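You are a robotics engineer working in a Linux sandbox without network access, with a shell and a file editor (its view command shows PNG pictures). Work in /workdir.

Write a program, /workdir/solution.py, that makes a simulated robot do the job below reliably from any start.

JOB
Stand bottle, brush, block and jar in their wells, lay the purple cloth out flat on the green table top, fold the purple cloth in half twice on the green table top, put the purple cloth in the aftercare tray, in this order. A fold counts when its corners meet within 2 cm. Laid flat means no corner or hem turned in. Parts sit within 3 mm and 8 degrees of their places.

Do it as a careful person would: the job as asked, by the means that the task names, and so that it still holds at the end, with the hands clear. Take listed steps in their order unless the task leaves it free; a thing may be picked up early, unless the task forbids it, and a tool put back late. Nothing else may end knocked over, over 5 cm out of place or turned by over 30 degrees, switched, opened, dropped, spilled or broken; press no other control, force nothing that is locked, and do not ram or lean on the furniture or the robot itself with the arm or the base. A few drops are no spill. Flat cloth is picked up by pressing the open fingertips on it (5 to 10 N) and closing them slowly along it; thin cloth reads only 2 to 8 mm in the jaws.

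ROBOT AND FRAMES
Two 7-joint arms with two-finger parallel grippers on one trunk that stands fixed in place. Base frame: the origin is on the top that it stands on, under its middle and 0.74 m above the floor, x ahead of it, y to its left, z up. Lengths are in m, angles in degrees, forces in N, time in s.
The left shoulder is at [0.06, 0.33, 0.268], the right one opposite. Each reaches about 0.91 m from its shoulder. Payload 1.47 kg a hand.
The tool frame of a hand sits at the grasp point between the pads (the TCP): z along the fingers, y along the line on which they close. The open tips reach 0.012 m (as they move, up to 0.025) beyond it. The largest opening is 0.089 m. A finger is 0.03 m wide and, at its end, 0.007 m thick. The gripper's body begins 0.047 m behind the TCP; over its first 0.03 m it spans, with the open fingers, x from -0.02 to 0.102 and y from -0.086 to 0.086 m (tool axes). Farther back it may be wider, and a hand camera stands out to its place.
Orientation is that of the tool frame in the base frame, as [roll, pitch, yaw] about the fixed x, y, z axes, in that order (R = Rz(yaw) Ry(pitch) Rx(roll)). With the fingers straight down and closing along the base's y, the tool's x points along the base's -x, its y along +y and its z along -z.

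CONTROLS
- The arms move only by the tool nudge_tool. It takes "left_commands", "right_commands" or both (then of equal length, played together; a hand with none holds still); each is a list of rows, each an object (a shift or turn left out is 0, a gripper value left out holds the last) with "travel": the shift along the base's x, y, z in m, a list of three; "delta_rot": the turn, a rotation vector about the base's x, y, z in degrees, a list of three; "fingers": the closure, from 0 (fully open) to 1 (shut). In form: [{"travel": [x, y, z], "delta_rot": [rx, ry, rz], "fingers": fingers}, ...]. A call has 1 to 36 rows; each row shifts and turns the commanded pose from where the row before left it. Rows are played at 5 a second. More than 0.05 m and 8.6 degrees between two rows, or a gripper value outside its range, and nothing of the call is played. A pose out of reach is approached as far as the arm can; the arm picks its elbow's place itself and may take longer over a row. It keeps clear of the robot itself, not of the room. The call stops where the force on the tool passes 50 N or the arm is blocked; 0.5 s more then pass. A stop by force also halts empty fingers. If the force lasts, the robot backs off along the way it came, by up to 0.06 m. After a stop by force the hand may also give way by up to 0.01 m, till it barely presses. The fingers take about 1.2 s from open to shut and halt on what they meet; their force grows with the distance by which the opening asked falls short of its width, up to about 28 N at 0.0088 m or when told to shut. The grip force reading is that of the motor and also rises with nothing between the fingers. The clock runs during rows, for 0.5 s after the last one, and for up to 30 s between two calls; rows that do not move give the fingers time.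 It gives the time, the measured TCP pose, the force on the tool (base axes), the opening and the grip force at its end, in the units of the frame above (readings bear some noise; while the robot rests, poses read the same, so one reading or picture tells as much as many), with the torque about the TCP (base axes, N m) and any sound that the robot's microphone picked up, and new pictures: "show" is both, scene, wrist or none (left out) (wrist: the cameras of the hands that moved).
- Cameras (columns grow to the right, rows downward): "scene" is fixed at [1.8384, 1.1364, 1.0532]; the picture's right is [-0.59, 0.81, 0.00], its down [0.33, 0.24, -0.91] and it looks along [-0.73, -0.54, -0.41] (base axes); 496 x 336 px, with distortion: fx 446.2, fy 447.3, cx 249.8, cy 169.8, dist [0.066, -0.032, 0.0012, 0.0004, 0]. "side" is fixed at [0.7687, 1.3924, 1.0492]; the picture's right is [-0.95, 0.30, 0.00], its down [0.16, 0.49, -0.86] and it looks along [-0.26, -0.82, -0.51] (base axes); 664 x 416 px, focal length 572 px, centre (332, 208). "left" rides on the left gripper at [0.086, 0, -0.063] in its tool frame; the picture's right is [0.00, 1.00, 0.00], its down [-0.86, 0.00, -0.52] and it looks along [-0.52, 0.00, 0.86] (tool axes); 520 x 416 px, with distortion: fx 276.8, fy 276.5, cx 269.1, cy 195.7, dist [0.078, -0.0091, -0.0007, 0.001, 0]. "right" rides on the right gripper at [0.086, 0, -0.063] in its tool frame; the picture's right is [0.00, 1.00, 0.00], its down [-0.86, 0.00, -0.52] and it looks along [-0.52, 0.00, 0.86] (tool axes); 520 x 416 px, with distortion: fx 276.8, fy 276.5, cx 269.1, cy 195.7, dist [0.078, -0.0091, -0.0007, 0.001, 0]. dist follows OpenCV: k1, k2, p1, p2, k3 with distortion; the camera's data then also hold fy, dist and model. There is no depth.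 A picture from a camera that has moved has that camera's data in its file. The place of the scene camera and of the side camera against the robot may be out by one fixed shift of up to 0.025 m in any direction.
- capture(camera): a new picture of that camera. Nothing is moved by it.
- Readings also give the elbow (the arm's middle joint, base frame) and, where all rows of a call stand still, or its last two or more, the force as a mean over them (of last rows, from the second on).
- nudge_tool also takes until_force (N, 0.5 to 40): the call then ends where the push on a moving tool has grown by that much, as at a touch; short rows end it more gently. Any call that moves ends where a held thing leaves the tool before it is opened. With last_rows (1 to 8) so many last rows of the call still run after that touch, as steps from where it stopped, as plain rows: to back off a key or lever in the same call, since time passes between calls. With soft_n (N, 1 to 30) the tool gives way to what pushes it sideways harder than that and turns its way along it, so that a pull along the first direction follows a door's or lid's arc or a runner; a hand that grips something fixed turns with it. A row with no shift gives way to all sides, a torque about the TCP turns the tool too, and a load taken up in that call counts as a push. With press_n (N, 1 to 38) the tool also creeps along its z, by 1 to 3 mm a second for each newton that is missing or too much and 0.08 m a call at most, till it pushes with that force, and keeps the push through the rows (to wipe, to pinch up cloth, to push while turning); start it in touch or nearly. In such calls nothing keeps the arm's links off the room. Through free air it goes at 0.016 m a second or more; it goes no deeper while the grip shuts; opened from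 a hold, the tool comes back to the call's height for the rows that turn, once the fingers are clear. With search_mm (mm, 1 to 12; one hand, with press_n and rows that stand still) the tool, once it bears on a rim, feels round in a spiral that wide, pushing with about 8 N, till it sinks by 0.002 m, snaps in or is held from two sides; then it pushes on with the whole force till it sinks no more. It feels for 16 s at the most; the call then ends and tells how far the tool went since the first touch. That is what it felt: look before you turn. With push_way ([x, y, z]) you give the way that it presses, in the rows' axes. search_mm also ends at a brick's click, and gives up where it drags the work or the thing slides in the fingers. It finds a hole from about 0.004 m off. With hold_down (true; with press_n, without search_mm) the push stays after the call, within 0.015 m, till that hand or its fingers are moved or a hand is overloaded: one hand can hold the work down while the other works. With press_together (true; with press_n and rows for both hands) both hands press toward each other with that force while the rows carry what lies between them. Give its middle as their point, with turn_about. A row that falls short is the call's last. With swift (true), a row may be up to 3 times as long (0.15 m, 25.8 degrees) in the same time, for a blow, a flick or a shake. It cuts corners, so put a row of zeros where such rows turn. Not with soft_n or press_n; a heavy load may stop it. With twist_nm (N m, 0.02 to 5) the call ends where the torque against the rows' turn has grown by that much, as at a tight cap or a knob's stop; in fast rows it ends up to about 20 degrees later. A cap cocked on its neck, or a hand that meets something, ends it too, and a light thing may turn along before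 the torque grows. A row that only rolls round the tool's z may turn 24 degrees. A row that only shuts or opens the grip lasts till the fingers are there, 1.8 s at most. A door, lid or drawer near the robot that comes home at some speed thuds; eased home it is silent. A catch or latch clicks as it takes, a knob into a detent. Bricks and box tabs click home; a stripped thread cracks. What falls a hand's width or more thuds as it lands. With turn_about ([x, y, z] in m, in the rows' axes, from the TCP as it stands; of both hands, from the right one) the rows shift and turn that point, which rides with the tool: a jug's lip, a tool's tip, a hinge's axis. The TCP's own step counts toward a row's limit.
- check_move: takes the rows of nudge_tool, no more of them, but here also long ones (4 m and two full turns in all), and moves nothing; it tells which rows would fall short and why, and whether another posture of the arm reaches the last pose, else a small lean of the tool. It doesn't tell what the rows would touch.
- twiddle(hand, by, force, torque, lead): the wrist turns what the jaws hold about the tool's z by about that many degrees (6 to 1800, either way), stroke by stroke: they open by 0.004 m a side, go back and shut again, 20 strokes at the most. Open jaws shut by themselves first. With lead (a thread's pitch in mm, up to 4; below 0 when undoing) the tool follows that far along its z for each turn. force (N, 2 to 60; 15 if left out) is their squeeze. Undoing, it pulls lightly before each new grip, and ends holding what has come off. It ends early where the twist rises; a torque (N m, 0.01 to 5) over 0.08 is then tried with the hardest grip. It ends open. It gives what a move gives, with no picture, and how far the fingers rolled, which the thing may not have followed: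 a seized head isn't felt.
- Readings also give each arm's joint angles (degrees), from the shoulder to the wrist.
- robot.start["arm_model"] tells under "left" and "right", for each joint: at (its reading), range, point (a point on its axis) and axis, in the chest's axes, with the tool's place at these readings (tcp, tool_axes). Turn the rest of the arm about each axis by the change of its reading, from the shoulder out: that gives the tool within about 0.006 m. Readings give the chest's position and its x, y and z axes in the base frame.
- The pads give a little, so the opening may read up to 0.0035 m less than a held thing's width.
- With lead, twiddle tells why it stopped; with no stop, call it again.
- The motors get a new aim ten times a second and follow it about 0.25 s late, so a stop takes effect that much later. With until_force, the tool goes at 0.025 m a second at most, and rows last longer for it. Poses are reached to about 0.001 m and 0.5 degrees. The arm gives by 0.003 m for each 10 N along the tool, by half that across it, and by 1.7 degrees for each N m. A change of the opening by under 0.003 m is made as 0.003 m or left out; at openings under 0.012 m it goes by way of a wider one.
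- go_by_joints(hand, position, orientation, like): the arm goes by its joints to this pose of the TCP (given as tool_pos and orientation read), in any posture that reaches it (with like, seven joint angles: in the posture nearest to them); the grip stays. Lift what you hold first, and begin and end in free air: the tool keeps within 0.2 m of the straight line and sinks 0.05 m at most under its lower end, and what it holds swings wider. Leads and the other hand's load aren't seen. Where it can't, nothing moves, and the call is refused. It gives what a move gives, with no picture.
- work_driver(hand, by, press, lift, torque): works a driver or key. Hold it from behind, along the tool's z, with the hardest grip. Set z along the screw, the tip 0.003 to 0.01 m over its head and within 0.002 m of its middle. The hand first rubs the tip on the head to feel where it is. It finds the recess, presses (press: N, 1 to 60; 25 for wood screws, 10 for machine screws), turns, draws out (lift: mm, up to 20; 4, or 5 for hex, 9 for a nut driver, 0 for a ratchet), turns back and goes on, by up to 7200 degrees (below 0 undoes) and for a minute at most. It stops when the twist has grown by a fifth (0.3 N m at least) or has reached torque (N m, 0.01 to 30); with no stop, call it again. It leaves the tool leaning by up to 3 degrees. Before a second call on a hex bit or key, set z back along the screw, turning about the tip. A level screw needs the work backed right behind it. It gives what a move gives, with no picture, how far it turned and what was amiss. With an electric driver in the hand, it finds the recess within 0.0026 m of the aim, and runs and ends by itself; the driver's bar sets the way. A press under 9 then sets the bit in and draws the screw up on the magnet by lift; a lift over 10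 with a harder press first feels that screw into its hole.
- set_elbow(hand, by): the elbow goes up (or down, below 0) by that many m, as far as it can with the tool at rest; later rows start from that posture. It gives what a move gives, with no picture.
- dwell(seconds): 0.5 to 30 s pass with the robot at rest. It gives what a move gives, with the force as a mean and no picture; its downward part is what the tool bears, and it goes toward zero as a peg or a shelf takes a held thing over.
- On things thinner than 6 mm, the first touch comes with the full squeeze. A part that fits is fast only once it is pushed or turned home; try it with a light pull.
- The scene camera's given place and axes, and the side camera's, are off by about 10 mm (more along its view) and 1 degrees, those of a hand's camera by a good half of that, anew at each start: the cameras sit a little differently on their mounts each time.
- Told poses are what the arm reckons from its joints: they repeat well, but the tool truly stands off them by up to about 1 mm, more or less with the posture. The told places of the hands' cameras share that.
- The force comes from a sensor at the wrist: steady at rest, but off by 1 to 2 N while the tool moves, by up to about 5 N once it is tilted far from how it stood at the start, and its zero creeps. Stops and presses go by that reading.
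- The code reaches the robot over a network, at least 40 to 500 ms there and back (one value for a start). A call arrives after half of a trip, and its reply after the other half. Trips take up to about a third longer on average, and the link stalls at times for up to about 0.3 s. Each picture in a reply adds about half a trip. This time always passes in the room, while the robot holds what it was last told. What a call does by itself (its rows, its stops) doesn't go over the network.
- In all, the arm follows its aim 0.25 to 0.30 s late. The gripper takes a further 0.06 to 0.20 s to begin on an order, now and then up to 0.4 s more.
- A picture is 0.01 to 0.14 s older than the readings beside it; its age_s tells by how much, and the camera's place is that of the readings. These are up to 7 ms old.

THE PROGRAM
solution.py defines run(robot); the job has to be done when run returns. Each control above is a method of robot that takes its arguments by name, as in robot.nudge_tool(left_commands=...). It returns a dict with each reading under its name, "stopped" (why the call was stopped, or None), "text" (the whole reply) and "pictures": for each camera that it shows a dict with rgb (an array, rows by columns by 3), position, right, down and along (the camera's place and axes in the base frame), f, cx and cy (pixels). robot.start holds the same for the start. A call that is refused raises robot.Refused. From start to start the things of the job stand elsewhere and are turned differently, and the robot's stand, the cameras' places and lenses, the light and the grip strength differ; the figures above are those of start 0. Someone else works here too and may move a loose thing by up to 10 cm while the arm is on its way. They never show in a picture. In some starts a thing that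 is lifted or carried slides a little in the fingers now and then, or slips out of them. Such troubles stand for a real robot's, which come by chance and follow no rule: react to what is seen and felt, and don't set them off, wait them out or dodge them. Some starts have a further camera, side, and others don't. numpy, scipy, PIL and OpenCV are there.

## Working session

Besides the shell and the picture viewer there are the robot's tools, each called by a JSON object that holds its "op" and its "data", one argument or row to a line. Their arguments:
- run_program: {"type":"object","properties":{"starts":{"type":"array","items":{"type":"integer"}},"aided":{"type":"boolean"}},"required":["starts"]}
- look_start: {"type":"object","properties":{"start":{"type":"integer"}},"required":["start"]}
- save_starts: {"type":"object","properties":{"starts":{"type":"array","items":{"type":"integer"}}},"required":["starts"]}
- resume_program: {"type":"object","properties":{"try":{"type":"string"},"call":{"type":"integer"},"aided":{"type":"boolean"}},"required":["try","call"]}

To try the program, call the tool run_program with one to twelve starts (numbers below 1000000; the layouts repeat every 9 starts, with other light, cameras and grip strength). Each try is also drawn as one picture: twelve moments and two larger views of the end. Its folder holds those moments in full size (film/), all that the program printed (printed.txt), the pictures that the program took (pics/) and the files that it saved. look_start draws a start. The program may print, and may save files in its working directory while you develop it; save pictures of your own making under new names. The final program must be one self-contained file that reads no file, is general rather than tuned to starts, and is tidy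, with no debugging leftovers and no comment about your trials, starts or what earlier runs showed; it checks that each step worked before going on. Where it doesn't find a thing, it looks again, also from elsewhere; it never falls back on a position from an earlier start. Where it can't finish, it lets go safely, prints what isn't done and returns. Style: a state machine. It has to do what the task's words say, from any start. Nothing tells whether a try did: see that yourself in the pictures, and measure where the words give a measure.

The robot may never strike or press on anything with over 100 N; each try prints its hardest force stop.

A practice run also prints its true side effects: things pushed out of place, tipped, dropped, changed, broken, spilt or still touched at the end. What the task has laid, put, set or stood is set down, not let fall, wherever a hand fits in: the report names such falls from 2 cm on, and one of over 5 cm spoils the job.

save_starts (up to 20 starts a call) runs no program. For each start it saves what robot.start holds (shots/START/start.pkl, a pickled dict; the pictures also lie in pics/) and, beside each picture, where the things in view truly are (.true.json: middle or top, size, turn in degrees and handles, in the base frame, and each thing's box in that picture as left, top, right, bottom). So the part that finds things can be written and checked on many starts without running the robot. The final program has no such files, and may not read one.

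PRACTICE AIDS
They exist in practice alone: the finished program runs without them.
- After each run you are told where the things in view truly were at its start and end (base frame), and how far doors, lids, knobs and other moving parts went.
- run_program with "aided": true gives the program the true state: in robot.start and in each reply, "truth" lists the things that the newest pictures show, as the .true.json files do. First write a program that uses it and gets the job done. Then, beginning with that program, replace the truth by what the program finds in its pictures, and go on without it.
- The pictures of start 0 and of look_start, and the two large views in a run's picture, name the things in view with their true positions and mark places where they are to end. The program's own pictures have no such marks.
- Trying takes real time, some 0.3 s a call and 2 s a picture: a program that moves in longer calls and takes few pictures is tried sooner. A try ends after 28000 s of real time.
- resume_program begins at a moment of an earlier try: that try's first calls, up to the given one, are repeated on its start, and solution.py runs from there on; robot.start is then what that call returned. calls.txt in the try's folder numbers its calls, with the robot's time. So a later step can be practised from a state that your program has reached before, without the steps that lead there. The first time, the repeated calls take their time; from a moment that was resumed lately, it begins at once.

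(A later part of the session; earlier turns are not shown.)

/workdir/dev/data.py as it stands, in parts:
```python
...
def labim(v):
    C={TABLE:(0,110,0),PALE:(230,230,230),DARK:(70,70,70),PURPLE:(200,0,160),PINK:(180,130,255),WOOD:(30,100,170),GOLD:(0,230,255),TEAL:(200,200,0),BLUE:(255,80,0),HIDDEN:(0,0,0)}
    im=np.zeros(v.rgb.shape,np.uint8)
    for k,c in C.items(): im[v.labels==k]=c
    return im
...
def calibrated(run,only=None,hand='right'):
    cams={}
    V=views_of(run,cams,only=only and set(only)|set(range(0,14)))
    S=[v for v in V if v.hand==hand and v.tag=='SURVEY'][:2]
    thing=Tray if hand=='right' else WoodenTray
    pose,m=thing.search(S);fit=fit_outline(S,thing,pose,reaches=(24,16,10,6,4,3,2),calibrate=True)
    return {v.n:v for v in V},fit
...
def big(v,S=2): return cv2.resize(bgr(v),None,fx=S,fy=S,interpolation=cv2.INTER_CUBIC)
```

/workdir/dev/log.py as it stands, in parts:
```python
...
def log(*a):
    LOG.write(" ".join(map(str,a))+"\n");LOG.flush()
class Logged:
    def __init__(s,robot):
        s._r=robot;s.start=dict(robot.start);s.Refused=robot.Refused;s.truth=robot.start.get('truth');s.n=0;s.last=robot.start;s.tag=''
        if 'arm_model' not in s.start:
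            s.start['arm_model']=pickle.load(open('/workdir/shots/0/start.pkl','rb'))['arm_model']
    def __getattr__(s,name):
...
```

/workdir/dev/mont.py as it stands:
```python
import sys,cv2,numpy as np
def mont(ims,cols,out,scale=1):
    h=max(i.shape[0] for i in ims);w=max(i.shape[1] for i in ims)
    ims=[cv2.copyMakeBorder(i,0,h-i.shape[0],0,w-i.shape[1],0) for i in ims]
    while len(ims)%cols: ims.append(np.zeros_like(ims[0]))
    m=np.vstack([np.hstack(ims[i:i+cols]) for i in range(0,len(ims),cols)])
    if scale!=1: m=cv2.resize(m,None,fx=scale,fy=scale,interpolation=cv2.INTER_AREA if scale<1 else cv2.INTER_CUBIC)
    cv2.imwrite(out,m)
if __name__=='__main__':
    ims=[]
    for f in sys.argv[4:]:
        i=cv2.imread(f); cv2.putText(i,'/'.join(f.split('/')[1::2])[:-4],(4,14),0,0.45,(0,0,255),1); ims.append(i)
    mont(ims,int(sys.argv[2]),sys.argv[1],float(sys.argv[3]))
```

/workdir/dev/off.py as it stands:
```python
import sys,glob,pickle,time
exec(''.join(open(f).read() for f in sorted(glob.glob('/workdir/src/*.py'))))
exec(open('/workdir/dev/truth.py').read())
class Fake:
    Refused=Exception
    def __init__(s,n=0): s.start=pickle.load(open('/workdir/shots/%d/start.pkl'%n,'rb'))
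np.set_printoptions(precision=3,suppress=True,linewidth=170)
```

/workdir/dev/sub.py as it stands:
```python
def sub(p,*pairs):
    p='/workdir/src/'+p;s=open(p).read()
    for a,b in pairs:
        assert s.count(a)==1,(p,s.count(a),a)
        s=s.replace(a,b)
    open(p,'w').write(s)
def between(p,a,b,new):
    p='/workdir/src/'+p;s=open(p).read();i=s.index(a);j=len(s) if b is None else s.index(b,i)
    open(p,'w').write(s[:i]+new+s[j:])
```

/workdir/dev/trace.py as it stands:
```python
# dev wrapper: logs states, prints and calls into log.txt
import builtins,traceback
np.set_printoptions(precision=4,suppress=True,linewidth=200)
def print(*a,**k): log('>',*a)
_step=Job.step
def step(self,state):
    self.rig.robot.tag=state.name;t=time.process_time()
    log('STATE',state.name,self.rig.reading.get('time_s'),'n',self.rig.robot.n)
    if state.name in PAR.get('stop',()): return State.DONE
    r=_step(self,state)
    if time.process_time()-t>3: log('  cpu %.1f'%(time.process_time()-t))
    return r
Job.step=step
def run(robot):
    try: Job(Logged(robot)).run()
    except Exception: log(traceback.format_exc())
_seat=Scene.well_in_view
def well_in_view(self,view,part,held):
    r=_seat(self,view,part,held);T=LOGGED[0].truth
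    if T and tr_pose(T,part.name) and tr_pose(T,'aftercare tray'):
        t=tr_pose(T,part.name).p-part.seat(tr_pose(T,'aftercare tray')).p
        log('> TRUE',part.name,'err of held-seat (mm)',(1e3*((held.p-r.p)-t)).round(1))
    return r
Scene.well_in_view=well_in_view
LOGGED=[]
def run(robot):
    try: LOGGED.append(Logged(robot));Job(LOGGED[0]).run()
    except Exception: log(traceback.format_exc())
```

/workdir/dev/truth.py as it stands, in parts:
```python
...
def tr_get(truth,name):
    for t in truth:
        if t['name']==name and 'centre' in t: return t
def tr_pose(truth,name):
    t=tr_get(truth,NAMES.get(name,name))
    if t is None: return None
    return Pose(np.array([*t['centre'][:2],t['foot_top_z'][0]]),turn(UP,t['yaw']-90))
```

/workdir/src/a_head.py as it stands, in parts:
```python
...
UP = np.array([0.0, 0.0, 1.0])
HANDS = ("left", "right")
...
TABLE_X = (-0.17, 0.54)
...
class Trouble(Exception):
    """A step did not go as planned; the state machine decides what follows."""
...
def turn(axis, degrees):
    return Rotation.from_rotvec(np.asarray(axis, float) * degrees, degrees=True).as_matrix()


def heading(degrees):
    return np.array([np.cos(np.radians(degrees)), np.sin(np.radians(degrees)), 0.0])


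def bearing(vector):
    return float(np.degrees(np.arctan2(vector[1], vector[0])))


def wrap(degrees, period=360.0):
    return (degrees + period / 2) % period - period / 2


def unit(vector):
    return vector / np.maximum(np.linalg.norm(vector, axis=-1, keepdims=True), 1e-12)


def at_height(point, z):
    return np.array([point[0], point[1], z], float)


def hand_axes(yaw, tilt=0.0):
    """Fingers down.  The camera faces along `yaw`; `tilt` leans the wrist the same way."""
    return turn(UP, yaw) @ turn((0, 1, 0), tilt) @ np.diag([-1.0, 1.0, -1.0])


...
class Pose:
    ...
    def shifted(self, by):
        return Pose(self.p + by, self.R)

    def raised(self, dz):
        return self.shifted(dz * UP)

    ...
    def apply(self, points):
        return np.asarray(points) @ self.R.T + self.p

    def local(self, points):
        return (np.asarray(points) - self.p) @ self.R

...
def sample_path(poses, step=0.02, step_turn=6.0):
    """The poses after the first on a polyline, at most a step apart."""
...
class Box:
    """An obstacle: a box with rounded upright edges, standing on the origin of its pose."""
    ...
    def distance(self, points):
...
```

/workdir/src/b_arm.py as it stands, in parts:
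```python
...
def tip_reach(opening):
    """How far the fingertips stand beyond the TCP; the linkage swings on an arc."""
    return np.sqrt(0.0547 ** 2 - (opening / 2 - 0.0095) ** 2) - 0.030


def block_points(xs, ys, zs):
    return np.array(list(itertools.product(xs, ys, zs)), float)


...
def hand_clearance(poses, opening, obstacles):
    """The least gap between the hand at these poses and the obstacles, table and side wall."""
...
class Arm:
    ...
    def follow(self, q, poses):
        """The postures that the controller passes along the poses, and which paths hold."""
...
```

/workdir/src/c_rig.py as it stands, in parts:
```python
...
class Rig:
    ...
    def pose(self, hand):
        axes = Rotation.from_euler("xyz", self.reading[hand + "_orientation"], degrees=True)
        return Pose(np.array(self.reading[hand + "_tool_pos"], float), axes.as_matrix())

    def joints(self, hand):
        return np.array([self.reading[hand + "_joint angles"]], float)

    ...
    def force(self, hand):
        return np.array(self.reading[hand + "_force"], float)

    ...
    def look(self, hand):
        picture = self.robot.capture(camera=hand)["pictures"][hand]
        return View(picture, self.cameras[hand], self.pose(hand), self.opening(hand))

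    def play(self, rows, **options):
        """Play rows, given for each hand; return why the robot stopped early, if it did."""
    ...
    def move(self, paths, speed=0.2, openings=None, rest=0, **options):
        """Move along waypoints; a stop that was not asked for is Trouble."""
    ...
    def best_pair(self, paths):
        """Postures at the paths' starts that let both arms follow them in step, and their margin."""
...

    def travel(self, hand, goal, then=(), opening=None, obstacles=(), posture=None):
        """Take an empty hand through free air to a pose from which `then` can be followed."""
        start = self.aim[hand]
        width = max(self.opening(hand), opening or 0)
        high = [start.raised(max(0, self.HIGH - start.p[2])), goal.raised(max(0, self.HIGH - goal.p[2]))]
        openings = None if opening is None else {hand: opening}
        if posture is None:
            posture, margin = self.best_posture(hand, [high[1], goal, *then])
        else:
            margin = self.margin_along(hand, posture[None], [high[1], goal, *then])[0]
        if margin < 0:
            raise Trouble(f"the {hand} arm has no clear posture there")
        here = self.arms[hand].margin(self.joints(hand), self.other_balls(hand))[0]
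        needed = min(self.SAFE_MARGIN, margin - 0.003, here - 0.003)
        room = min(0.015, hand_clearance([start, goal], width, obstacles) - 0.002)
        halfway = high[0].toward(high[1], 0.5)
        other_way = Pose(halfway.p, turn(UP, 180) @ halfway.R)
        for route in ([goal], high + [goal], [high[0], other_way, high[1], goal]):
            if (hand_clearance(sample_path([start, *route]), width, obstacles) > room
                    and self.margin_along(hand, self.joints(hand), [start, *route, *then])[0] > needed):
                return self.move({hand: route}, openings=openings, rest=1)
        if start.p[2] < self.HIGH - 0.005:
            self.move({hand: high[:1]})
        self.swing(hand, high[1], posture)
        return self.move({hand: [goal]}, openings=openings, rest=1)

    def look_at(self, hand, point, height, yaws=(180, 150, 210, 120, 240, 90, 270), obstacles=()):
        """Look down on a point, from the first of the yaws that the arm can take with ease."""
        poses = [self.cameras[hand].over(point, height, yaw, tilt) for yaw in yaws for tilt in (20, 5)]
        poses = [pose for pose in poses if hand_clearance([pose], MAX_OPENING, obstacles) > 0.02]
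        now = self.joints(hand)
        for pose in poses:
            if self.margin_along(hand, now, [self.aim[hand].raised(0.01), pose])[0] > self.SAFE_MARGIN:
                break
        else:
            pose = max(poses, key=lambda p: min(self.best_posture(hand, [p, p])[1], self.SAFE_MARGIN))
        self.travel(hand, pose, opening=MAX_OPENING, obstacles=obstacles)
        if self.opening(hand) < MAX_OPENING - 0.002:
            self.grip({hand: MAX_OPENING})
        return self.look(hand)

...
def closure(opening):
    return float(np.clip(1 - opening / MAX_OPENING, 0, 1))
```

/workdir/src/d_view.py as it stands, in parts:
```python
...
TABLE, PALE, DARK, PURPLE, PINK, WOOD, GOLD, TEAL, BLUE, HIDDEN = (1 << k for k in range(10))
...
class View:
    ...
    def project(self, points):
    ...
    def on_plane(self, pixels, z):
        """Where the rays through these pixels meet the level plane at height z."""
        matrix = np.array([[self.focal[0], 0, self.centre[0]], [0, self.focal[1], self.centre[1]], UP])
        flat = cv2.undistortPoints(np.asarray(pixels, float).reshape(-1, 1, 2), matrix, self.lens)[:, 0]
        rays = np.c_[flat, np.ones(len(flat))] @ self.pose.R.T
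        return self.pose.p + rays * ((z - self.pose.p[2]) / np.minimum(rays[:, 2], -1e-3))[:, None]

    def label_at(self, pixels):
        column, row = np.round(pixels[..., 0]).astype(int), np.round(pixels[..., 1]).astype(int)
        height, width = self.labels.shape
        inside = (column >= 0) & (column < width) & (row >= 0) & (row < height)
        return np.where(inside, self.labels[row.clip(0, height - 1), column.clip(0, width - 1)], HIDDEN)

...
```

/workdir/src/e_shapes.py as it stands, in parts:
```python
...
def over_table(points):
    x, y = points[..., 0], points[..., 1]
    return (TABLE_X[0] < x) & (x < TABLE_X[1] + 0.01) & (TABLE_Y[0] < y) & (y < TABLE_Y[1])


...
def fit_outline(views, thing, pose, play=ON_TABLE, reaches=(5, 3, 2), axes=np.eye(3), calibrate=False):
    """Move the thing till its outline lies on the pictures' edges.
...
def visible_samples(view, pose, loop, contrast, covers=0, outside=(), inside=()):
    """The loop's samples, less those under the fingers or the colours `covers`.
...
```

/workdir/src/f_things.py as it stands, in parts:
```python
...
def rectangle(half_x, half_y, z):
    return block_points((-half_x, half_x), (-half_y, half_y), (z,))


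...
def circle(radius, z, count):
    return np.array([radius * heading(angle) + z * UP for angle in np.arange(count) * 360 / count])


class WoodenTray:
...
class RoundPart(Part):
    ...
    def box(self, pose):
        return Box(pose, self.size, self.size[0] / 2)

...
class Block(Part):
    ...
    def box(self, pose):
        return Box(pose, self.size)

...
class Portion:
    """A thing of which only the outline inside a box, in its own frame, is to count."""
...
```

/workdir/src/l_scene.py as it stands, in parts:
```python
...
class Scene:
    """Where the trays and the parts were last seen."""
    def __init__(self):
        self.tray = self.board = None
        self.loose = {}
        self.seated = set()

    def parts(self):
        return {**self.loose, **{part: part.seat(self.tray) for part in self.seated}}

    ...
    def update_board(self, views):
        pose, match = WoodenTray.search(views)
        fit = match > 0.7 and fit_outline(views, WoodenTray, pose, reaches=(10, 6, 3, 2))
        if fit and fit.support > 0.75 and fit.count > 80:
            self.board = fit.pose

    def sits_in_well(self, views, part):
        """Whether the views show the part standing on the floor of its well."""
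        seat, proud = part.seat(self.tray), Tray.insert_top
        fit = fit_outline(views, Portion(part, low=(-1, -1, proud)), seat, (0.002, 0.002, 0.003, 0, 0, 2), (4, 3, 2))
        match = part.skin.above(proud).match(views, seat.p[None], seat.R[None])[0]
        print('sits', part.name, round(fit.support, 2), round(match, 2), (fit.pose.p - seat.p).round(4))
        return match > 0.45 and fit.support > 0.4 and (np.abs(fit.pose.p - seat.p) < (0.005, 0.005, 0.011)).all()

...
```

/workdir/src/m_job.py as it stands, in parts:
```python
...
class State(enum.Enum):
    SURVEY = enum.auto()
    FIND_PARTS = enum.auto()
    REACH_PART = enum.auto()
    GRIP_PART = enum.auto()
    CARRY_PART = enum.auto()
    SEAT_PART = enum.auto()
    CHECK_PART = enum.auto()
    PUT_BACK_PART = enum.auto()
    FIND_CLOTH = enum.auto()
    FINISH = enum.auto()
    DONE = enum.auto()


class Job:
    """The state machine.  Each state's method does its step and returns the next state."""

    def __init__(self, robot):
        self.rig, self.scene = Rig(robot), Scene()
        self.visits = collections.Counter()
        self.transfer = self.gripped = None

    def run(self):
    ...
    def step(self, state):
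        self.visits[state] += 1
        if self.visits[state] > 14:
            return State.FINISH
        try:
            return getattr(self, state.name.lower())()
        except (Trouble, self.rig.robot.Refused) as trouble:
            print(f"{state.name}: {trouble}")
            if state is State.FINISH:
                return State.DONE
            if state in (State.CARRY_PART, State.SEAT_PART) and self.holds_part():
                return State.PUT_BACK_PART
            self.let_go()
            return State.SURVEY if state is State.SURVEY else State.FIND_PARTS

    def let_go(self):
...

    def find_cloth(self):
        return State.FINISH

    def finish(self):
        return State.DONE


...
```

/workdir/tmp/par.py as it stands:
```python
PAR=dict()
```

```bash
cd /workdir && cat dev/t_e1.py dev/t_e2.py dev/t_p1.py; cat dev/b.sh; grep -E "^PAR" runs/047_start0/solution.py runs/04[0-8]_start0/solution.py | cut -c1-200
```

```text
def run(robot):
    robot=Logged(robot);rig=Rig(robot)
    show(robot,rig,'start','right')
    C=cl(robot);w=0.036;X=np.array([1.,0,0]);Y=np.array([0,1.,0])
    NR,FR,FL,NL=[at_height(c,0) for c in C]
    n=(NR+NL)/2;f=(FR+FL)/2;s=np.linalg.norm(f-n)-0.026;b=bearing(f-n);m=(n+f)/2
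    xc=0.54+PAR['over']-(s+0.026)/2;y=PAR.get('y',-0.03)
    best=None
    for near in HANDS:
      for yn in (0,180):
        for yf in (0,180):
            def B(c,b=0,r=0):
                out={}
                for h,k,yaw in ((near,-1,yn),(HANDS[1-HANDS.index(near)],1,yf)):
                    R=turn(heading(b),-r)@hand_axes(b+yaw)
                    out[h]=Pose(np.array(c,float)+k*s/2*heading(b)-R[:,2]*0.0255,R)
                return out
            r=PAR.get('roll',0)
            way=[B(m+0.15*UP,b),B(m+0.012*UP,b),B(m+0.15*UP,b),B((xc,y-0.19,0.14),0,r/2),B((xc,y-0.16,0.10),0,r),B((xc,y-0.06,0.03),0,r),B((xc,y-0.005,0.015),0,r),B((xc,y,0.005),0,r)]
            P={h:[p[h] for p in way] for h in HANDS}
            q,mm=rig.best_pair(P);log(near,yn,yf,mm)
            if best is None or mm>best[0]: best=(mm,P)
    P=best[1]
    both_to(rig,P,w)
    press_close(rig,HANDS,w,7,8)
    rig.move({h:P[h][2:4] for h in HANDS},0.1,rest=2)
    rig.move({h:P[h][4:] for h in HANDS},0.1,rest=2)
    release(rig,{h:Y for h in HANDS},0.03)
    rig.move({h:[rig.aim[h].shifted(0.05*UP+0.02*Y)] for h in HANDS},0.06,rest=2)
    show(robot,rig,'away','left','right')
    rig.move({h:[rig.aim[h].raised(0.1)] for h in HANDS},0.2)
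    rig.travel('left',Pose(np.array([0.42,0.25,0.2]),hand_axes(180)),opening=0.088)
    rig.travel('right',Pose(np.array([0.56,-0.21,0.04]),hand_axes(90,-25)),opening=0.088)
    show(robot,rig,'edge','right')
    overview(robot,rig,'flat',(0.42,-0.1),0.3)
def run(robot):
    robot=Logged(robot);rig=Rig(robot)
    show(robot,rig,'start','right')
    C=cl(robot);X=np.array([1.,0,0]);Y=np.array([0,1.,0]);L=PAR.get('L',13);w=PAR.get('w',0.06);r0=PAR.get('r0',28)
    xe=(C[1][0]+C[2][0])/2;yh=(C[1][1]+C[2][1])/2;xn=C[0][0]
    ys={'right':yh+0.016,'left':yh+0.121}
    def B(x,z,r,w,dy=0):
        # x,z: middle of the outer fingertip's inner edge
        out={}
        for h,yaw in (('right',90),('left',270)):
            R=turn(Y,r)@hand_axes(yaw,-L)
            o=R[:,1]*np.sign(R[0,1])
            out[h]=Pose(np.array([x,ys[h]+dy,z])-R[:,2]*(tip_reach(w)+0.0015)-o*w/2,R)
        return out
    d=PAR.get('d',0.015);s,c=np.sin(np.radians(r0)),np.cos(np.radians(r0));x0=xe-d*s-PAR.get('push',0.002);z0=-0.002-d*c
    scoop=[B(x0+0.02,0.15,r0/2,w),B(x0+0.016,0.02,r0,w),B(x0+0.016,z0,r0,w),B(x0,z0,r0,w),B(x0-0.002,z0+0.013,r0,w),B(x0-0.010,z0+0.021,r0,w)]
    shut=[B(x0-0.010,z0+0.021,r0,x) for x in np.linspace(w,0.003,7)[1:]]
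    xg=x0-0.010;back=xe-xg-0.003+0.0;xc=(xe+xn)/2;Rr=xg-xc
    arc=[B(xc+Rr*np.cos(np.radians(a)),0.006+0.9*Rr*np.sin(np.radians(a)),r0-(r0+PAR.get('r1',12))*min(1,a/120),0.003) for a in (20,45,70,90,110,135,160)]+[B(xn+PAR.get('short',0.016),0.010,-PAR.get('r1',12),0.003)]
    P={h:[p[h] for p in scoop+shut+arc] for h in HANDS}
    both_to(rig,P,w)
    rig.move({h:P[h][2:4] for h in HANDS},0.05,rest=1)
    show(robot,rig,'touch','left','right')
    rig.move({h:P[h][4:6] for h in HANDS},0.03,rest=1)
    show(robot,rig,'lifted','left','right')
    rows=rig.rows({h:P[h][6:12] for h in HANDS},0.1)
    for h in HANDS:
        for row,x in zip(rows[h],np.linspace(w,0,7)[1:]): row['fingers']=closure(x)
        rows[h]+=[{}]*2
    rig.play(rows);log('GRIP',[rig.opening(h) for h in HANDS])
    rig.move({h:P[h][12:16] for h in HANDS},0.1,rest=1);log('GRIP',[rig.opening(h) for h in HANDS])
    show(robot,rig,'up','left','right')
    rig.move({h:P[h][16:] for h in HANDS},0.1,rest=1);log('GRIP',[rig.opening(h) for h in HANDS])
    show(robot,rig,'down','left','right');report(robot,'held')
    rig.move({h:[rig.aim[h].shifted(-0.005*X)] for h in HANDS},0.01,openings={h:0.016 for h in HANDS},rest=2)
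    rig.move({h:[rig.aim[h].shifted(-0.02*X+0.003*UP),rig.aim[h].shifted(-0.03*X+0.04*UP)] for h in HANDS},0.04,rest=2)
    show(robot,rig,'away','left','right')
    report(robot,PAR)
def run(robot):
    robot=Logged(robot);rig=Rig(robot)
    show(robot,rig,'start','right')
    C=cl(robot);w=0.044;X=np.array([1.,0,0]);Y=np.array([0,1.,0]);D=-Y
    tray=tr_pose(robot.truth,'aftercare tray');c=tray.apply((0.032,0,0.004));b=bearing(tray.R[:,0]);D=-tray.R[:,1]
    g=np.array([0.417,-0.222+0.004+w/2,0])
    def T(p,h,yaw): return Pose(at_height(p,h+0.0255),hand_axes(yaw))
    e=c+D*(0.068-0.042)
    way=[T(g,0.02,180),T(g,0.05,180),T(c-D*0.09,0.075,180+b),T(c-D*0.02,0.06,180+b),T(e+0.01*D,0.03,180+b),T(e+0.012*D,0.012,180+b)]
    rig.travel('right',way[0],way[1:],opening=w)
    pinch2(rig,{'right':Y},w,steps=8)
    show(robot,rig,'pinched','right')
    rig.move({'right':way[1:3]},0.08,rest=2)
    show(robot,rig,'up','right')
    rig.move({'right':way[3:]},0.08,rest=2)
    show(robot,rig,'down','right')
    spread(rig,{'right':D},w)
    rig.move({'right':[rig.aim['right'].raised(0.06)]},0.06,rest=2)
    show(robot,rig,'away','right')
    overview(robot,rig,'flat',(0.37,-0.37),0.3)
#!/bin/bash
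# b.sh test 'PARAMS'
cd /workdir; echo "PAR=dict($2)" > tmp/par.py; python3 dev/build.py tmp/par.py dev/log.py dev/truth.py dev/clothlib.py dev/t_$1.py
runs/047_start0/solution.py:PARTS = (
runs/047_start0/solution.py:PAR=dict(over=0.016,roll=25)
runs/040_start0/solution.py:PARTS = (
runs/040_start0/solution.py:PAR=dict(w=0.076,a=0.012,b=0.121,L=(3,10),e=0.0,f=14,end=0.0)
runs/041_start0/solution.py:PARTS = (
runs/041_start0/solution.py:PAR=dict(base=dict(f=7,a=0.004),T=[dict(dy=0.078,L=0),dict(dy=-0.078,L=0,a=-0.012),dict(dy=0,L=12,a=0.008),dict(dy=0.039,L=25,a=0.003),dict(dy=-0.039,L=12,a=0.018)])
runs/042_start0/solution.py:PARTS = (
runs/042_start0/solution.py:PAR=dict(base=dict(f=20,a=0.004),T=[dict(dy=0.078,L=0),dict(dy=-0.078,L=0,a=-0.012),dict(dy=0,L=12,a=0.008),dict(dy=0.039,L=25,a=0.003),dict(dy=-0.039,L=12,a=0.018)])
runs/043_start0/solution.py:PARTS = (
runs/043_start0/solution.py:PAR=dict(base=dict(f=7,a=0.004),T=[dict(dy=0.078,L=0),dict(dy=-0.078,L=0,a=-0.012),dict(dy=0,L=12,a=0.008),dict(dy=0.039,L=25,a=0.003),dict(dy=-0.039,L=12,a=0.018)])
runs/044_start0/solution.py:PARTS = (
runs/044_start0/solution.py:PAR=dict(base=dict(f=20,a=0.004),T=[dict(dy=0.078,L=0),dict(dy=-0.078,L=0,a=-0.012),dict(dy=0,L=12,a=0.008),dict(dy=0.039,L=25,a=0.003),dict(dy=-0.039,L=12,a=0.018)])
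runs/045_start0/solution.py:PARTS = (
runs/045_start0/solution.py:PAR=dict(w=0.076,f=18,sg=-1,roll=40)
runs/046_start0/solution.py:PARTS = (
runs/046_start0/solution.py:PAR=dict(w=0.076,f=8,sg=-1,roll=40,steps=16)
runs/047_start0/solution.py:PARTS = (
runs/047_start0/solution.py:PAR=dict(over=0.016,roll=25)
runs/048_start0/solution.py:PARTS = (
runs/048_start0/solution.py:PAR=dict(d=0.015)
```

```bash
cd /workdir && cat > src/h_cloth.py <<'E'
# ---------------------------------------------------------------- the cloth's outline

CLOTH_SIDE = 0.277


@dataclass(frozen=True, eq=False)
class Patch:
    """The cloth as one picture shows it: its outline on the table, counterclockwise, 2 mm a point."""
    outline: np.ndarray
    whole: bool

    @staticmethod
    def seen_in(view, z=0.002):
        purple = cv2.morphologyEx((view.labels == PURPLE).astype(np.uint8), cv2.MORPH_OPEN, np.ones((3, 3)))
        mask = cv2.dilate(purple, np.ones((5, 5))) & (view.tint[..., 1] > 0.22)
        mask = cv2.resize(cv2.GaussianBlur(mask * 255.0, (0, 0), 0.7), None, fx=2, fy=2) > 110
        contours = cv2.findContours(mask.astype(np.uint8), cv2.RETR_EXTERNAL, cv2.CHAIN_APPROX_NONE)[0]
        for contour in sorted(contours, key=cv2.contourArea, reverse=True)[:3]:
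            pixels = contour[:, 0] / 2 - 0.25
            ring = view.on_plane(np.vstack([pixels, pixels[:1]]), z) * (1, 1, 0)
            area = cv2.contourArea(ring[:, :2].astype(np.float32), oriented=True)
            if abs(area) > 0.003 and over_table(ring).mean() > 0.3:
                ring = ndimage.gaussian_filter1d(ring[::int(np.sign(area))], 1.5, axis=0, mode="wrap")
                run = np.r_[0, np.cumsum(np.linalg.norm(np.diff(ring, axis=0), axis=1))]
                outline = np.stack([np.interp(np.arange(0, run[-1], 0.002), run, axis) for axis in ring.T], 1)
                near = pixels[:, None] + block_points((-4, 4), (-4, 4), (0,))[:, :2]
                return Patch(outline, not (view.label_at(near) == HIDDEN).any())
        return None

    @property
    def area(self):
        return cv2.contourArea(self.outline[:, :2].astype(np.float32))

    @property
    def middle(self):
        return (self.outline.min(0) + self.outline.max(0)) / 2

    @property
    def corners(self):
        """The outermost points toward the near right, far right, far left and near left."""
        angle = wrap(cv2.minAreaRect(self.outline[:, :2].astype(np.float32))[2], 90)
        diagonals = np.array([heading(angle + k) for k in (-135, -45, 45, 135)])
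        return self.outline[(self.outline @ diagonals.T).argmax(0)]

    @property
    def sides(self):
        """The lengths of the right, far, left and near side."""
        return np.linalg.norm(np.roll(self.corners, -1, 0) - self.corners, axis=1)

    def covers(self, points):
        """How far inside the outline each point lies."""
        ring = self.outline[:, :2].astype(np.float32)
        return np.array([cv2.pointPolygonTest(ring, (float(x), float(y)), True) for x, y, _ in points])

    def is_rectangle(self, length, width, tolerance):
        """Whether it is an even rectangle of that length along x and that width, with all its corners."""
        corners = self.corners
        diagonals = np.linalg.norm(corners[:2] - corners[2:], axis=1)
        quad = cv2.contourArea(corners[:, :2].astype(np.float32))
        return (np.abs(self.sides - (length, width, length, width)).max() < tolerance
                and np.abs(diagonals - np.hypot(length, width)).max() < 1.3 * tolerance
                and abs(self.area - quad) < tolerance * (length + width) / 2)

    def hems(self):
        """Pairs of corners with a whole side of the cloth between them, the cleanest first.

        Going from the first corner to the second, the cloth lies on the left.
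        """
        ring = self.outline
        back, ahead = unit(np.roll(ring, 10, 0) - ring), unit(np.roll(ring, -10, 0) - ring)
        sharp = np.sum(back * ahead, 1) - 2 * (np.cross(ahead, back)[:, 2] < 0)
        tips = np.flatnonzero((sharp == ndimage.maximum_filter1d(sharp, 17, mode="wrap")) & (sharp > -0.65))
        found = []
        for i, j in itertools.permutations(tips, 2):
            edge = np.roll(ring, -i, 0)[:(j - i) % len(ring) + 1]
            length, inward = np.linalg.norm(ring[j] - ring[i]), np.cross(UP, unit(ring[j] - ring[i]))
            flaw = (abs(length - CLOTH_SIDE) + 0.5 * np.abs((edge - ring[i]) @ inward).max()
                    + 0.015 * (abs(sharp[i]) + abs(sharp[j])))
            if flaw < 0.06:
                found.append((flaw, ring[i], ring[j]))
        return sorted(found, key=lambda entry: entry[0])


class TableEdge:
    """The table's far edge, along the y axis of its pose."""

    @staticmethod
    def outline(view, pose):
        return Portion(TableEdge.Top, low=(-0.001, -0.2, -1), high=(1, 0.2, 1)).outline(view, pose)

    class Top:
        @staticmethod
        def outline(view, pose):
            return visible_samples(view, pose, rectangle(0.05, 0.21, 0)[[0, 1, 3, 2]] - (0.05, 0, 0), (1, 1, 1), PURPLE)


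E
cat > src/i_fold.py <<'E'
# ---------------------------------------------------------------- ways of the hands with the cloth

TIP = 0.0255
HEM_PINCH = 0.036


def tips_at(point, R):
    """The pose that puts the shut fingertips at the point."""
    return Pose(np.asarray(point, float) - TIP * R[:, 2], R)


def bar_paths(bars, span, first, yaws):
    """Each hand's poses at the ends of a bar, given as rows of (middle, bearing, roll).

    The hand `first` has the end from which the bearing runs; the roll points the fingers to its right.
    """
    second = HANDS[1 - HANDS.index(first)]
    return {hand: [tips_at(middle + end * span / 2 * heading(angle),
                           turn(heading(angle), -roll) @ hand_axes(angle + yaw)) for middle, angle, roll in bars]
            for hand, end, yaw in zip((first, second), (-1, 1), yaws)}


def flat_spot(obstacles, edge):
    """Where the cloth can be swept out with the most room at its sides, and that room."""
    half = CLOTH_SIDE / 2
    border = block_points(np.linspace(-half - 0.05, half, 34), (-half, half), (0.005,))
    best = (-np.inf, None, 0.0)
    for y, yaw in itertools.product(np.arange(-0.22, -0.03, 0.003), range(-12, 13, 2)):
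        reach = half * (np.cos(np.radians(yaw)) + abs(np.sin(np.radians(yaw))))
        spot = Pose(np.array([edge - 0.018 - reach, y, 0]), turn(UP, yaw))
        room = min(box.distance(spot.apply(border)).min() for box in obstacles)
        merit = min(room, 0.035) - 0.0007 * abs(yaw) - 0.05 * abs(y + 0.13)
        best = max(best, (merit, spot, room), key=lambda entry: entry[0])
    return best[1:]


def laying_bars(a, b, spot):
    """From a pinch at the ends of the hem a-b, up till the cloth hangs free, and out over the spot."""
    along = unit(b - a)
    inward = np.cross(UP, along)
    middle = (a + b) / 2 + (0.004 + HEM_PINCH / 2) * inward
    start = bearing(along)
    end = bearing(spot.R[:, 0]) - 90
    start = end + wrap(start - end, 180)
    lift = [(middle + 0.15 * UP, start, 0), (middle + 0.012 * UP, start, 0),
            (middle + 0.02 * inward + 0.05 * UP, start, 0),
            (spot.apply((-0.02, 0, 0.2)) * 0.7 + 0.3 * at_height(middle, 0.2), start + 0.25 * (end - start), 0),
            (spot.apply((-0.06, 0, 0.28)), start + 0.8 * (end - start), 20)]
    sweep = [(-0.14, 0.28, 35), (-0.225, 0.26, 42), (-0.189, 0.215, 38), (-0.069, 0.12, 20),
             (0.031, 0.035, 0), (0.091, 0.015, 0), (0.096, 0.002, 0)]
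    return lift + [(spot.apply((u, 0, z)), end, roll) for u, z, roll in sweep]


def halving_bars(near, far, crease):
    """From a pinch at both ends of the cloth's middle line, up, and out toward the left to the crease's place."""
    middle, start = (near + far) / 2, bearing(far - near)
    lift = [(middle + z * UP, start, 0) for z in (0.15, 0.012, 0.15)]
    sweep = [(-0.215, 0.145, 12), (-0.21, 0.118, 20), (-0.16, 0.1, 25), (-0.07, 0.045, 25),
             (-0.01, 0.015, 25), (0, 0.005, 25)]
    return lift + [(crease + (0, y, z), 0, roll) for y, z, roll in sweep]


SCOOP_OPENING, SCOOP_ROLL, SCOOP_LEAN = 0.06, 28, 13


def scoop_pose(point, hand, roll, opening):
    """The pose, leaning off the other hand, that puts the inner edge of the far fingertip at the point."""
    R = turn((0, 1, 0), roll) @ hand_axes(270 if hand == "left" else 90, -SCOOP_LEAN)
    outward = R[:, 1] * np.sign(R[0, 1])
    return Pose(point - (tip_reach(opening) + 0.0015) * R[:, 2] - opening / 2 * outward, R)


def page_turn(hand, far, near):
    """Poses that come under the overhanging hem at `far`, shut on it, and turn it over onto `near`."""
    under = far + (-0.009, 0, -0.0152)
    scoop = [(0.02, 0.17), (0.016, 0.035), (0.016, 0), (0, 0), (-0.002, 0.013), (-0.01, 0.021)]
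    come = [scoop_pose(under + (x, 0, z), hand, SCOOP_ROLL - 14 * (z > 0.1), SCOOP_OPENING) for x, z in scoop]
    held = under + (-0.01, 0, 0.021)
    shut = [scoop_pose(held, hand, SCOOP_ROLL, w) for w in np.linspace(SCOOP_OPENING, 0.003, 7)[1:]]
    laid = near + (0.026, 0, 0.015)
    radius = np.linalg.norm(held - laid) / 2
    arc = [scoop_pose(held + (laid - held) * (1 - np.cos(a)) / 2 + 0.85 * radius * np.sin(a) * UP, hand,
                      SCOOP_ROLL - (SCOOP_ROLL + 3) * min(1, a / 2.1), 0.003)
           for a in np.radians([20, 45, 70, 90, 110, 135, 160, 180])]
    away = [arc[-1].shifted(by) for by in np.array([(-0.005, 0, 0), (-0.025, 0, 0.003), (-0.035, 0, 0.04)])]
    return come, shut, arc, away


E
cat > tmp/e.py <<'E'
exec(open('/workdir/dev/sub.py').read())
sub('c_rig.py',('''    def travel(self, hand, goal, then=(), opening=None, obstacles=(), posture=None):
        """Take an empty hand through free air to a pose from which `then` can be followed."""
''','''    def travel(self, hand, goal, then=(), opening=None, obstacles=(), posture=None, strict=False):
        """Take an empty hand through free air to a pose from which `then` can be followed.

        `posture` is the one to change to if the present one won't do; with `strict`, no other will.
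        """
'''),('''        for route in ([goal], high + [goal], [high[0], other_way, high[1], goal]):
            if (hand''','''        for route in ([goal], high + [goal], [high[0], other_way, high[1], goal]):
            reached = self.arms[hand].follow(self.joints(hand), sample_path([start, *route]))[0][0, -1]
            if strict and np.abs(reached - posture).max() > 8:
                continue
            if (hand'''),
('''    def look_at(self''','''    def bring_both(self, choices, opening, obstacles):
        """Take both hands to the start of the first pair of paths that suits the arms, and return it."""
        best = (0.008, None, None)
        for paths in choices:
            if all(hand_clearance(sample_path(path), opening, obstacles) > 0.001 for path in paths.values()):
                postures, margin = self.best_pair(paths)
                best = max(best, (margin, paths, postures), key=lambda entry: entry[0])
                if margin > self.SAFE_MARGIN:
                    break
        margin, paths, postures = best
        print('pair', margin, postures)
        if paths is None:
            raise Trouble("the arms cannot take this together")
        for hand in ("right", "left"):
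            self.travel(hand, paths[hand][0], (), opening, obstacles, postures[hand], strict=True)
        return paths

    def pinch(self, hands, drift=None, force=7):
        """Press the open fingertips on the cloth and shut them along it, while the hands drift."""
        unloaded = {hand: self.force(hand) for hand in hands}
        for hand in hands:
            if not self.move({hand: [self.aim[hand].raised(-0.04)]}, 0.025, until_force=5):
                raise Trouble("there is nothing under the fingers")
        for _ in range(8):
            self.play({hand: [{}] * 3 for hand in hands}, press_n=force, push_way=[0, 0, -1])
            if all((self.force(hand) - unloaded[hand])[2] > 0.65 * force for hand in hands):
                break
        self.stroke(hands, 0.0, drift, 8, press_n=force, push_way=[0, 0, -1])
        self.move({hand: [self.aim[hand].raised(0.006)] for hand in hands}, 0.05)
        print('pinched', [self.opening(hand) for hand in hands])

    def stroke(self, hands, opening, drift, steps, **options):
        """Open or shut by steps; with a drift, a unit vector, one finger of each hand stands still."""
        rows = {}
        for hand in hands:
            start = self.opening(hand)
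            shift = 1e-5 * UP if drift is None else drift * abs(opening - start) / 2 / steps
            rows[hand] = [{"fingers": closure(w), "travel": shift.tolist()}
                          for w in np.linspace(start, opening, steps + 1)[1:]] + [{}]
        self.play(rows, **options)

    def look_at(self'''))
sub('m_job.py',('''    FIND_CLOTH = enum.auto()
''','''    FIND_CLOTH = enum.auto()
    MAKE_ROOM = enum.auto()
    DRAW_CLOTH = enum.auto()
    LAY_FLAT = enum.auto()
    FOLD_ONCE = enum.auto()
    FOLD_TWICE = enum.auto()
    STOW_CLOTH = enum.auto()
    CHECK_TRAY = enum.auto()
'''),('''        self.transfer = self.gripped = None
''','''        self.transfer = self.gripped = self.cloth = self.folds = None
'''),('''            return State.SURVEY if state is State.SURVEY else State.FIND_PARTS
''','''            return State.SURVEY if state is State.SURVEY else State.FIND_PARTS if self.part else State.FIND_CLOTH
'''))
sub('l_scene.py',('''        self.loose = {}
        self.seated = set()
''','''        self.edge = TABLE_X[1]
        self.loose = {}
        self.seated = set()
'''),('''    def sits_in_well(''','''    def update_edge(self, views):
        fit = fit_outline(views, TableEdge, Pose(np.array([self.edge, -0.13, 0]), np.eye(3)),
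                          (0.01, 0, 0, 0, 0, 0), (16, 8, 4, 2))
        print('edge', fit.support, fit.count, fit.pose.p[0])
        if fit.support > 0.7 and fit.count > 25:
            self.edge = fit.pose.p[0]

    def sits_in_well('''))
between('m_job.py','    def find_cloth(self):','    def finish(self):','''    # ------------------------------------------------------------ the cloth

    def park(self, hand):
        place = np.array([0.4, 0.26 if hand == "left" else -0.41, 0.22])
        if np.linalg.norm(self.rig.aim[hand].p - place) > 0.02:
            self.rig.travel(hand, Pose(place, hand_axes(180)), obstacles=self.scene.obstacles())

    def see_cloth(self):
        """Get the whole cloth into one picture, looking where it should be and then elsewhere."""
        rig, scene = self.rig, self.scene
        places = [self.cloth.middle if self.cloth else scene.board.p, (0.36, -0.13), (0.34, 0.2), (0.33, -0.3)]
        for attempt in range(7):
            if not places:
                break
            place = places.pop(0)
            hand, other = HANDS if place[1] > 0.05 else HANDS[::-1]
            self.park(other)
            view = rig.look_at(hand, (np.clip(place[0], 0.3, 0.42), place[1]), 0.36 + 0.015 * attempt,
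                               obstacles=scene.obstacles())
            self.cloth = Patch.seen_in(view)
            if self.cloth and self.cloth.whole:
                return view
            if self.cloth:
                places.insert(0, self.cloth.middle)
        raise Trouble("the cloth is not to be seen")

    def find_cloth(self):
        """See how the cloth lies, and so what is to be done with it next."""
        scene = self.scene
        view = self.see_cloth()
        cloth, half = self.cloth, CLOTH_SIDE / 2
        scene.update_edge([view])
        scene.update_board([view])
        print('cloth', cloth.corners[:, :2].round(4).tolist(), cloth.sides, round(cloth.area / CLOTH_SIDE ** 2, 3),
              [round(h[0], 4) for h in cloth.hems()])
        if cloth.is_rectangle(CLOTH_SIDE, CLOTH_SIDE, 0.009):
            self.folds = 0
            return State.FOLD_ONCE
        if self.folds in (0, 1) and cloth.is_rectangle(CLOTH_SIDE, half, 0.014):
            self.folds = 1
            return State.FOLD_TWICE
        if self.folds in (1, 2) and cloth.is_rectangle(half, half, 0.016):
            self.folds = 2
            return State.STOW_CLOTH
        self.folds = None
        if cloth.middle[1] > 0.05:
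            return State.MAKE_ROOM
        return State.LAY_FLAT if cloth.hems() else State.DRAW_CLOTH

    def make_room(self):
        """Where the trays stand too close for the cloth, ease the wooden one's corner aside."""
        rig, scene = self.rig, self.scene
        spot, room = flat_spot(scene.obstacles(), scene.edge)
        print('spot', spot.p, bearing(spot.R[:, 0]), room)
        if room > 0.012:
            return State.DRAW_CLOTH
        board = Pose(scene.board.p, turn(UP, wrap(bearing(scene.board.R[:, 0]), 180)))
        end = np.sign(-board.R[1, 0])
        R = hand_axes(bearing(board.R[:, 0]) + 180)
        push = min(2 * (0.02 - room), 0.045)
        way = [tips_at(board.apply((0.135 * end, y, z)), R) for y, z in
               ((-0.125, 0.05), (-0.125, 0.005), (push - 0.108, 0.005), (push - 0.12, 0.005), (push - 0.12, 0.06))]
        self.park("right")
        rig.travel("left", way[0], way[1:], 0.0, scene.obstacles())
        rig.move({"left": way[1:2]}, 0.05, rest=3)
        rig.move({"left": way[2:3]}, 0.025, until_force=12)
        rig.move({"left": way[3:]}, 0.08)
        self.see_cloth()
        scene.update_board([rig.look("left")])
        return State.DRAW_CLOTH

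    def draw_cloth(self):
        """Pinch the middle of the cloth's right edge and draw it out onto the free table."""
        rig, scene, cloth = self.rig, self.scene, self.cloth
        spot, _ = flat_spot(scene.obstacles(), scene.edge)
        left, opening = np.array([0, 1.0, 0]), 0.032
        print('spot', spot.p, bearing(spot.R[:, 0]), _)

        def pinch_at(x):
            edge = cloth.outline[np.abs(cloth.outline[:, 0] - x) < 0.015]
            y = edge[edge[:, 1] < edge[:, 1].mean(), 1].max()
            return np.array([x, y + 0.004 + opening / 2, 0])

        def off_rim(point):
            pads = point + block_points((-0.015, 0.015), np.linspace(-1, 1, 5) * (opening / 2 + 0.008), (0.01,))
            return np.abs(Box(scene.board, WoodenTray.size).distance(pads * (1, 1, 0) + 0.009 * UP) + 0.0).min()

        def rim_room(point):
            pads = point + block_points((-0.015, 0.015), np.linspace(-1, 1, 5) * (opening / 2 + 0.008), (0,))
            beyond = (np.abs(scene.board.local(pads)[:, :2]) - np.array(WoodenTray.size[:2]) / 2).max(1)
            return np.abs(beyond + 0.005).min() - 0.005

        grips = [pinch_at(cloth.middle[0] - 0.012 + dx) for dx in np.arange(-0.06, 0.061, 0.005)]
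        grip = max(grips, key=lambda p: min(rim_room(p), 0.008) - 0.1 * abs(p[0] - cloth.middle[0] + 0.012))
        x = spot.p[0] + grip[0] - cloth.middle[0] + 0.008
        end = np.array([x, scene.tray.apply((x - scene.tray.p[0], 0.097, 0))[1] + 0.05, 0.004])
        end[1] = max(end[1], spot.p[1] - 0.13)
        print('draw', grip, rim_room(grip), end)
        R = hand_axes(180)
        way = [tips_at(p, R) for p in (grip + 0.035 * UP, grip + 0.05 * UP, at_height(0.4 * end + 0.6 * grip, 0.06),
                                       end + (0, 0.06, 0.036), end)]
        self.park("right")
        rig.travel("left", way[0], way[1:], opening, scene.obstacles())
        rig.pinch(["left"], left)
        rig.move({"left": way[1:]}, 0.1, rest=2)
        rig.stroke(["left"], opening, -left, 5, press_n=3)
        rig.move({"left": [rig.aim["left"].raised(0.06)]}, 0.08)
        self.cloth = replace(cloth, outline=cloth.outline + spot.p - cloth.middle)
        return State.FIND_CLOTH

    def lay_flat(self):
        """Take the cloth by two corners, let it hang, and sweep it out flat."""
        rig, scene = self.rig, self.scene
        spot, _ = flat_spot(scene.obstacles(), scene.edge)
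        flaw, a, b = self.cloth.hems()[0]
        bars = laying_bars(a, b, spot)
        span = np.linalg.norm(b - a) - 0.022
        paths = rig.bring_both((bar_paths(bars, span, "left", yaws) for yaws in ((180, 180), (0, 180), (180, 0), (0, 0))),
                               HEM_PINCH, scene.obstacles())
        rig.move({hand: path[1:2] for hand, path in paths.items()}, rest=1)
        rig.pinch(HANDS, np.cross(UP, unit(b - a)))
        paths = bar_paths(bars, span - 0.004, "left", [wrap(bearing(paths[h][0].R[:, 1]) - 90 - bars[0][1]) for h in HANDS])
        rig.move({hand: path[2:7] for hand, path in paths.items()}, 0.1, rest=2)
        rig.move({hand: path[7:] for hand, path in paths.items()}, 0.1, rest=2)
        rig.stroke(HANDS, HEM_PINCH, spot.R[:, 0], 5, press_n=3)
        rig.move({hand: [rig.aim[hand].raised(0.06)] for hand in HANDS}, 0.08)
        self.cloth = replace(self.cloth, outline=self.cloth.outline + spot.p - self.cloth.middle)
        return State.FIND_CLOTH

    def fold_once(self):
        """Lift the flat cloth by its middle line, so that its halves meet, and lay them down together."""
        rig, scene, corners = self.rig, self.scene, self.cloth.corners
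        near, far = corners[[0, 3]].mean(0), corners[[1, 2]].mean(0)
        length = np.linalg.norm(far - near)
        crease = np.array([scene.edge + 0.018 - length / 2, self.cloth.middle[1] + 0.105, 0])
        bars = halving_bars(near, far, crease)
        paths = rig.bring_both((bar_paths(bars, length - 0.026, first, yaws) for first in HANDS
                                for yaws in ((180, 180), (0, 180), (180, 0), (0, 0))), HEM_PINCH, scene.obstacles())
        rig.move({hand: path[1:2] for hand, path in paths.items()}, rest=1)
        rig.pinch(HANDS)
        rig.move({hand: path[2:4] for hand, path in paths.items()}, 0.1, rest=3)
        rig.move({hand: path[4:] for hand, path in paths.items()}, 0.1, rest=2)
        rig.stroke(HANDS, 0.03, np.array([0, 1.0, 0]), 3)
        rig.move({hand: [rig.aim[hand].shifted((0, 0.02, 0.05))] for hand in HANDS}, 0.06)
        return State.FIND_CLOTH

    def fold_twice(self):
        """Scoop up the strip's end where it overhangs the table, and turn it over like a page."""
        rig, scene, corners = self.rig, self.scene, self.cloth.corners
        moves = {}
        for hand, (near, far), side in (("right", corners[[0, 1]], 1), ("left", corners[[3, 2]], -1)):
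            inset = np.array([0, 0.016 * side, 0])
            moves[hand] = page_turn(hand, far + inset, near + inset)
        rig.bring_both([{hand: sum(parts, []) for hand, parts in moves.items()}], 0.003, scene.obstacles())
        come, shut, arc, away = ({hand: parts[k] for hand, parts in moves.items()} for k in range(4))
        rig.move({hand: path[1:2] for hand, path in come.items()}, openings=dict.fromkeys(HANDS, SCOOP_OPENING), rest=3)
        rig.move({hand: path[2:4] for hand, path in come.items()}, 0.05, rest=1)
        rig.move({hand: path[4:] for hand, path in come.items()}, 0.03, rest=1)
        rows = rig.rows(shut, 0.1)
        for hand in HANDS:
            for row, opening in zip(rows[hand], np.linspace(SCOOP_OPENING, 0, len(rows[hand]) + 1)[1:]):
                row["fingers"] = closure(opening)
        rig.play({hand: played + [{}] * 2 for hand, played in rows.items()})
        print('scooped', [rig.opening(hand) for hand in HANDS])
        rig.move(arc, 0.1, rest=1)
        rig.move({hand: path[:1] for hand, path in away.items()}, 0.01, dict.fromkeys(HANDS, 0.016), rest=2)
        rig.move({hand: path[1:] for hand, path in away.items()}, 0.04)
        rig.move({hand: [rig.aim[hand].shifted((0.05, 0.03 * side, 0.08))] for hand, side in zip(HANDS, (1, -1))})
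        return State.FIND_CLOTH

    def stow_cloth(self):
        return State.FINISH

    def check_tray(self):
        return State.FINISH

''')
s=open('/workdir/dev/log.py').read()
s=s.replace("""            s.start['arm_model']=pickle""","""            s.start['pictures']={h:robot.capture(camera=h)['pictures'][h] for h in HANDS}
            s.start['arm_model']=pickle""")
open('/workdir/dev/log.py','w').write(s)
s=open('/workdir/dev/trace.py').read()
s=s.replace("""    r=_step(self,state)
""","""    r=_step(self,state)
    T=self.rig.robot.truth;c=T and tr_get(T,'purple cloth')
    if c and state.name=='FIND_CLOTH':
        C=np.array(c['own_corners']);D=np.linalg.norm(C[:,None]-C,axis=-1)
        log('> TRUE cloth',(C*1000).round().astype(int).tolist(),'dist',(D[np.triu_indices(4,1)]*1000).round().astype(int).tolist(),{k:v for k,v in c.items() if 'open' in k})
""")
open('/workdir/dev/trace.py','w').write(s)
E
python3 tmp/e.py; dev/j.sh ""; tail -3 runs/053_start14/calls.txt;  for s in 11 12 15 16 17; do tail -1 runs/053_start$s/calls.txt; done; cat > tmp/a.py <<'E'
exec(open('/workdir/dev/data.py').read())
for s in (11,12,14,15,16,17):
    V,fit=calibrated('053_start%d'%s,(1,),'left')
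    v=[v for v in V.values() if v.hand=='left'][1];c=Patch.seen_in(v)
    sc=Scene();sc.board=fit.pose;sc.tray=tr_pose([v for v in V.values() if v.hand=='right'][0].truth,'aftercare tray');sc.update_edge([v])
    t=time.time();spot,room=flat_spot(sc.obstacles(),0.54)
    print(s,c.whole,c.corners[:,:2].tolist() and (c.corners[:,:2]*1000).round().tolist(),round(c.area/CLOTH_SIDE**2,2),[round(h[0],3) for h in c.hems()],'spot',spot.p,bearing(spot.R[:,0]),round(room,3),round(time.time()-t,1))
E
python3 tmp/a.py
```

```text
95 171.2 s capture
96 174.9 s nudge_tool
97 175.0 s capture
112 243.7 s capture
122 249.4 s capture
110 275.8 s capture
119 263.2 s capture
80 181.8 s capture
edge 0.0 0 0.54
11 False [[203.0, 146.0], [471.0, 163.0], [465.0, 327.0], [197.0, 301.0]] 0.6 [np.float64(0.013), np.float64(0.022), np.float64(0.043)] spot [ 0.379 -0.13   0.   ] -2.0 0.015 0.2
edge 0.0 0 0.54
12 False [[204.0, 144.0], [468.0, 158.0], [466.0, 324.0], [199.0, 301.0]] 0.59 [np.float64(0.016), np.float64(0.018), np.float64(0.041)] spot [ 0.384 -0.109  0.   ] 0.0 0.037 0.2
edge 0.0 0 0.54
14 False [[204.0, 144.0], [474.0, 158.0], [462.0, 319.0], [195.0, 301.0]] 0.6 [np.float64(0.016), np.float64(0.023), np.float64(0.048)] spot [ 0.384 -0.112  0.   ] 0.0 0.037 0.2
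edge 0.0 0 0.54
15 False [[209.0, 145.0], [474.0, 167.0], [467.0, 328.0], [198.0, 298.0]] 0.59 [np.float64(0.013), np.float64(0.023), np.float64(0.057)] spot [ 0.384 -0.13   0.   ] 0.0 -0.005 0.2
edge 0.0 0 0.54
16 False [[202.0, 146.0], [467.0, 163.0], [464.0, 326.0], [195.0, 299.0]] 0.6 [np.float64(0.014), np.float64(0.025), np.float64(0.055)] spot [ 0.384 -0.142  0.   ] 0.0 0.018 0.2
edge 0.0 0 0.54
17 False [[208.0, 143.0], [468.0, 160.0], [466.0, 328.0], [198.0, 298.0]] 0.59 [np.float64(0.013), np.float64(0.026), np.float64(0.047), np.float64(0.06)] spot [ 0.384 -0.148  0.   ] 0.0 0.006 0.2
```

```bash
cd /workdir && cat >> dev/data.py <<'E'
def draw_patch(v,c,S=2,z=0.002):
    im=big(v,S)
    for p in v.project(c.outline+z*UP)[::2]: cv2.circle(im,tuple(((p+0.5)*S-0.5).round().astype(int)),1,(0,0,255),-1)
    for p in v.project(c.corners+z*UP): cv2.circle(im,tuple(((p+0.5)*S-0.5).round().astype(int)),6,(0,255,255),1)
    return im
E
cat > tmp/a.py <<'E'
exec(open('/workdir/dev/data.py').read())
V,fit=calibrated('053_start15',(1,),'left')
v=[v for v in V.values() if v.hand=='left'][1];c=Patch.seen_in(v)
cv2.imwrite('/workdir/tmp/o.png',np.hstack([draw_patch(v,c),cv2.resize(labim(v),None,fx=2,fy=2)]))
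E
python3 tmp/a.py
```

```text
(no output)
```

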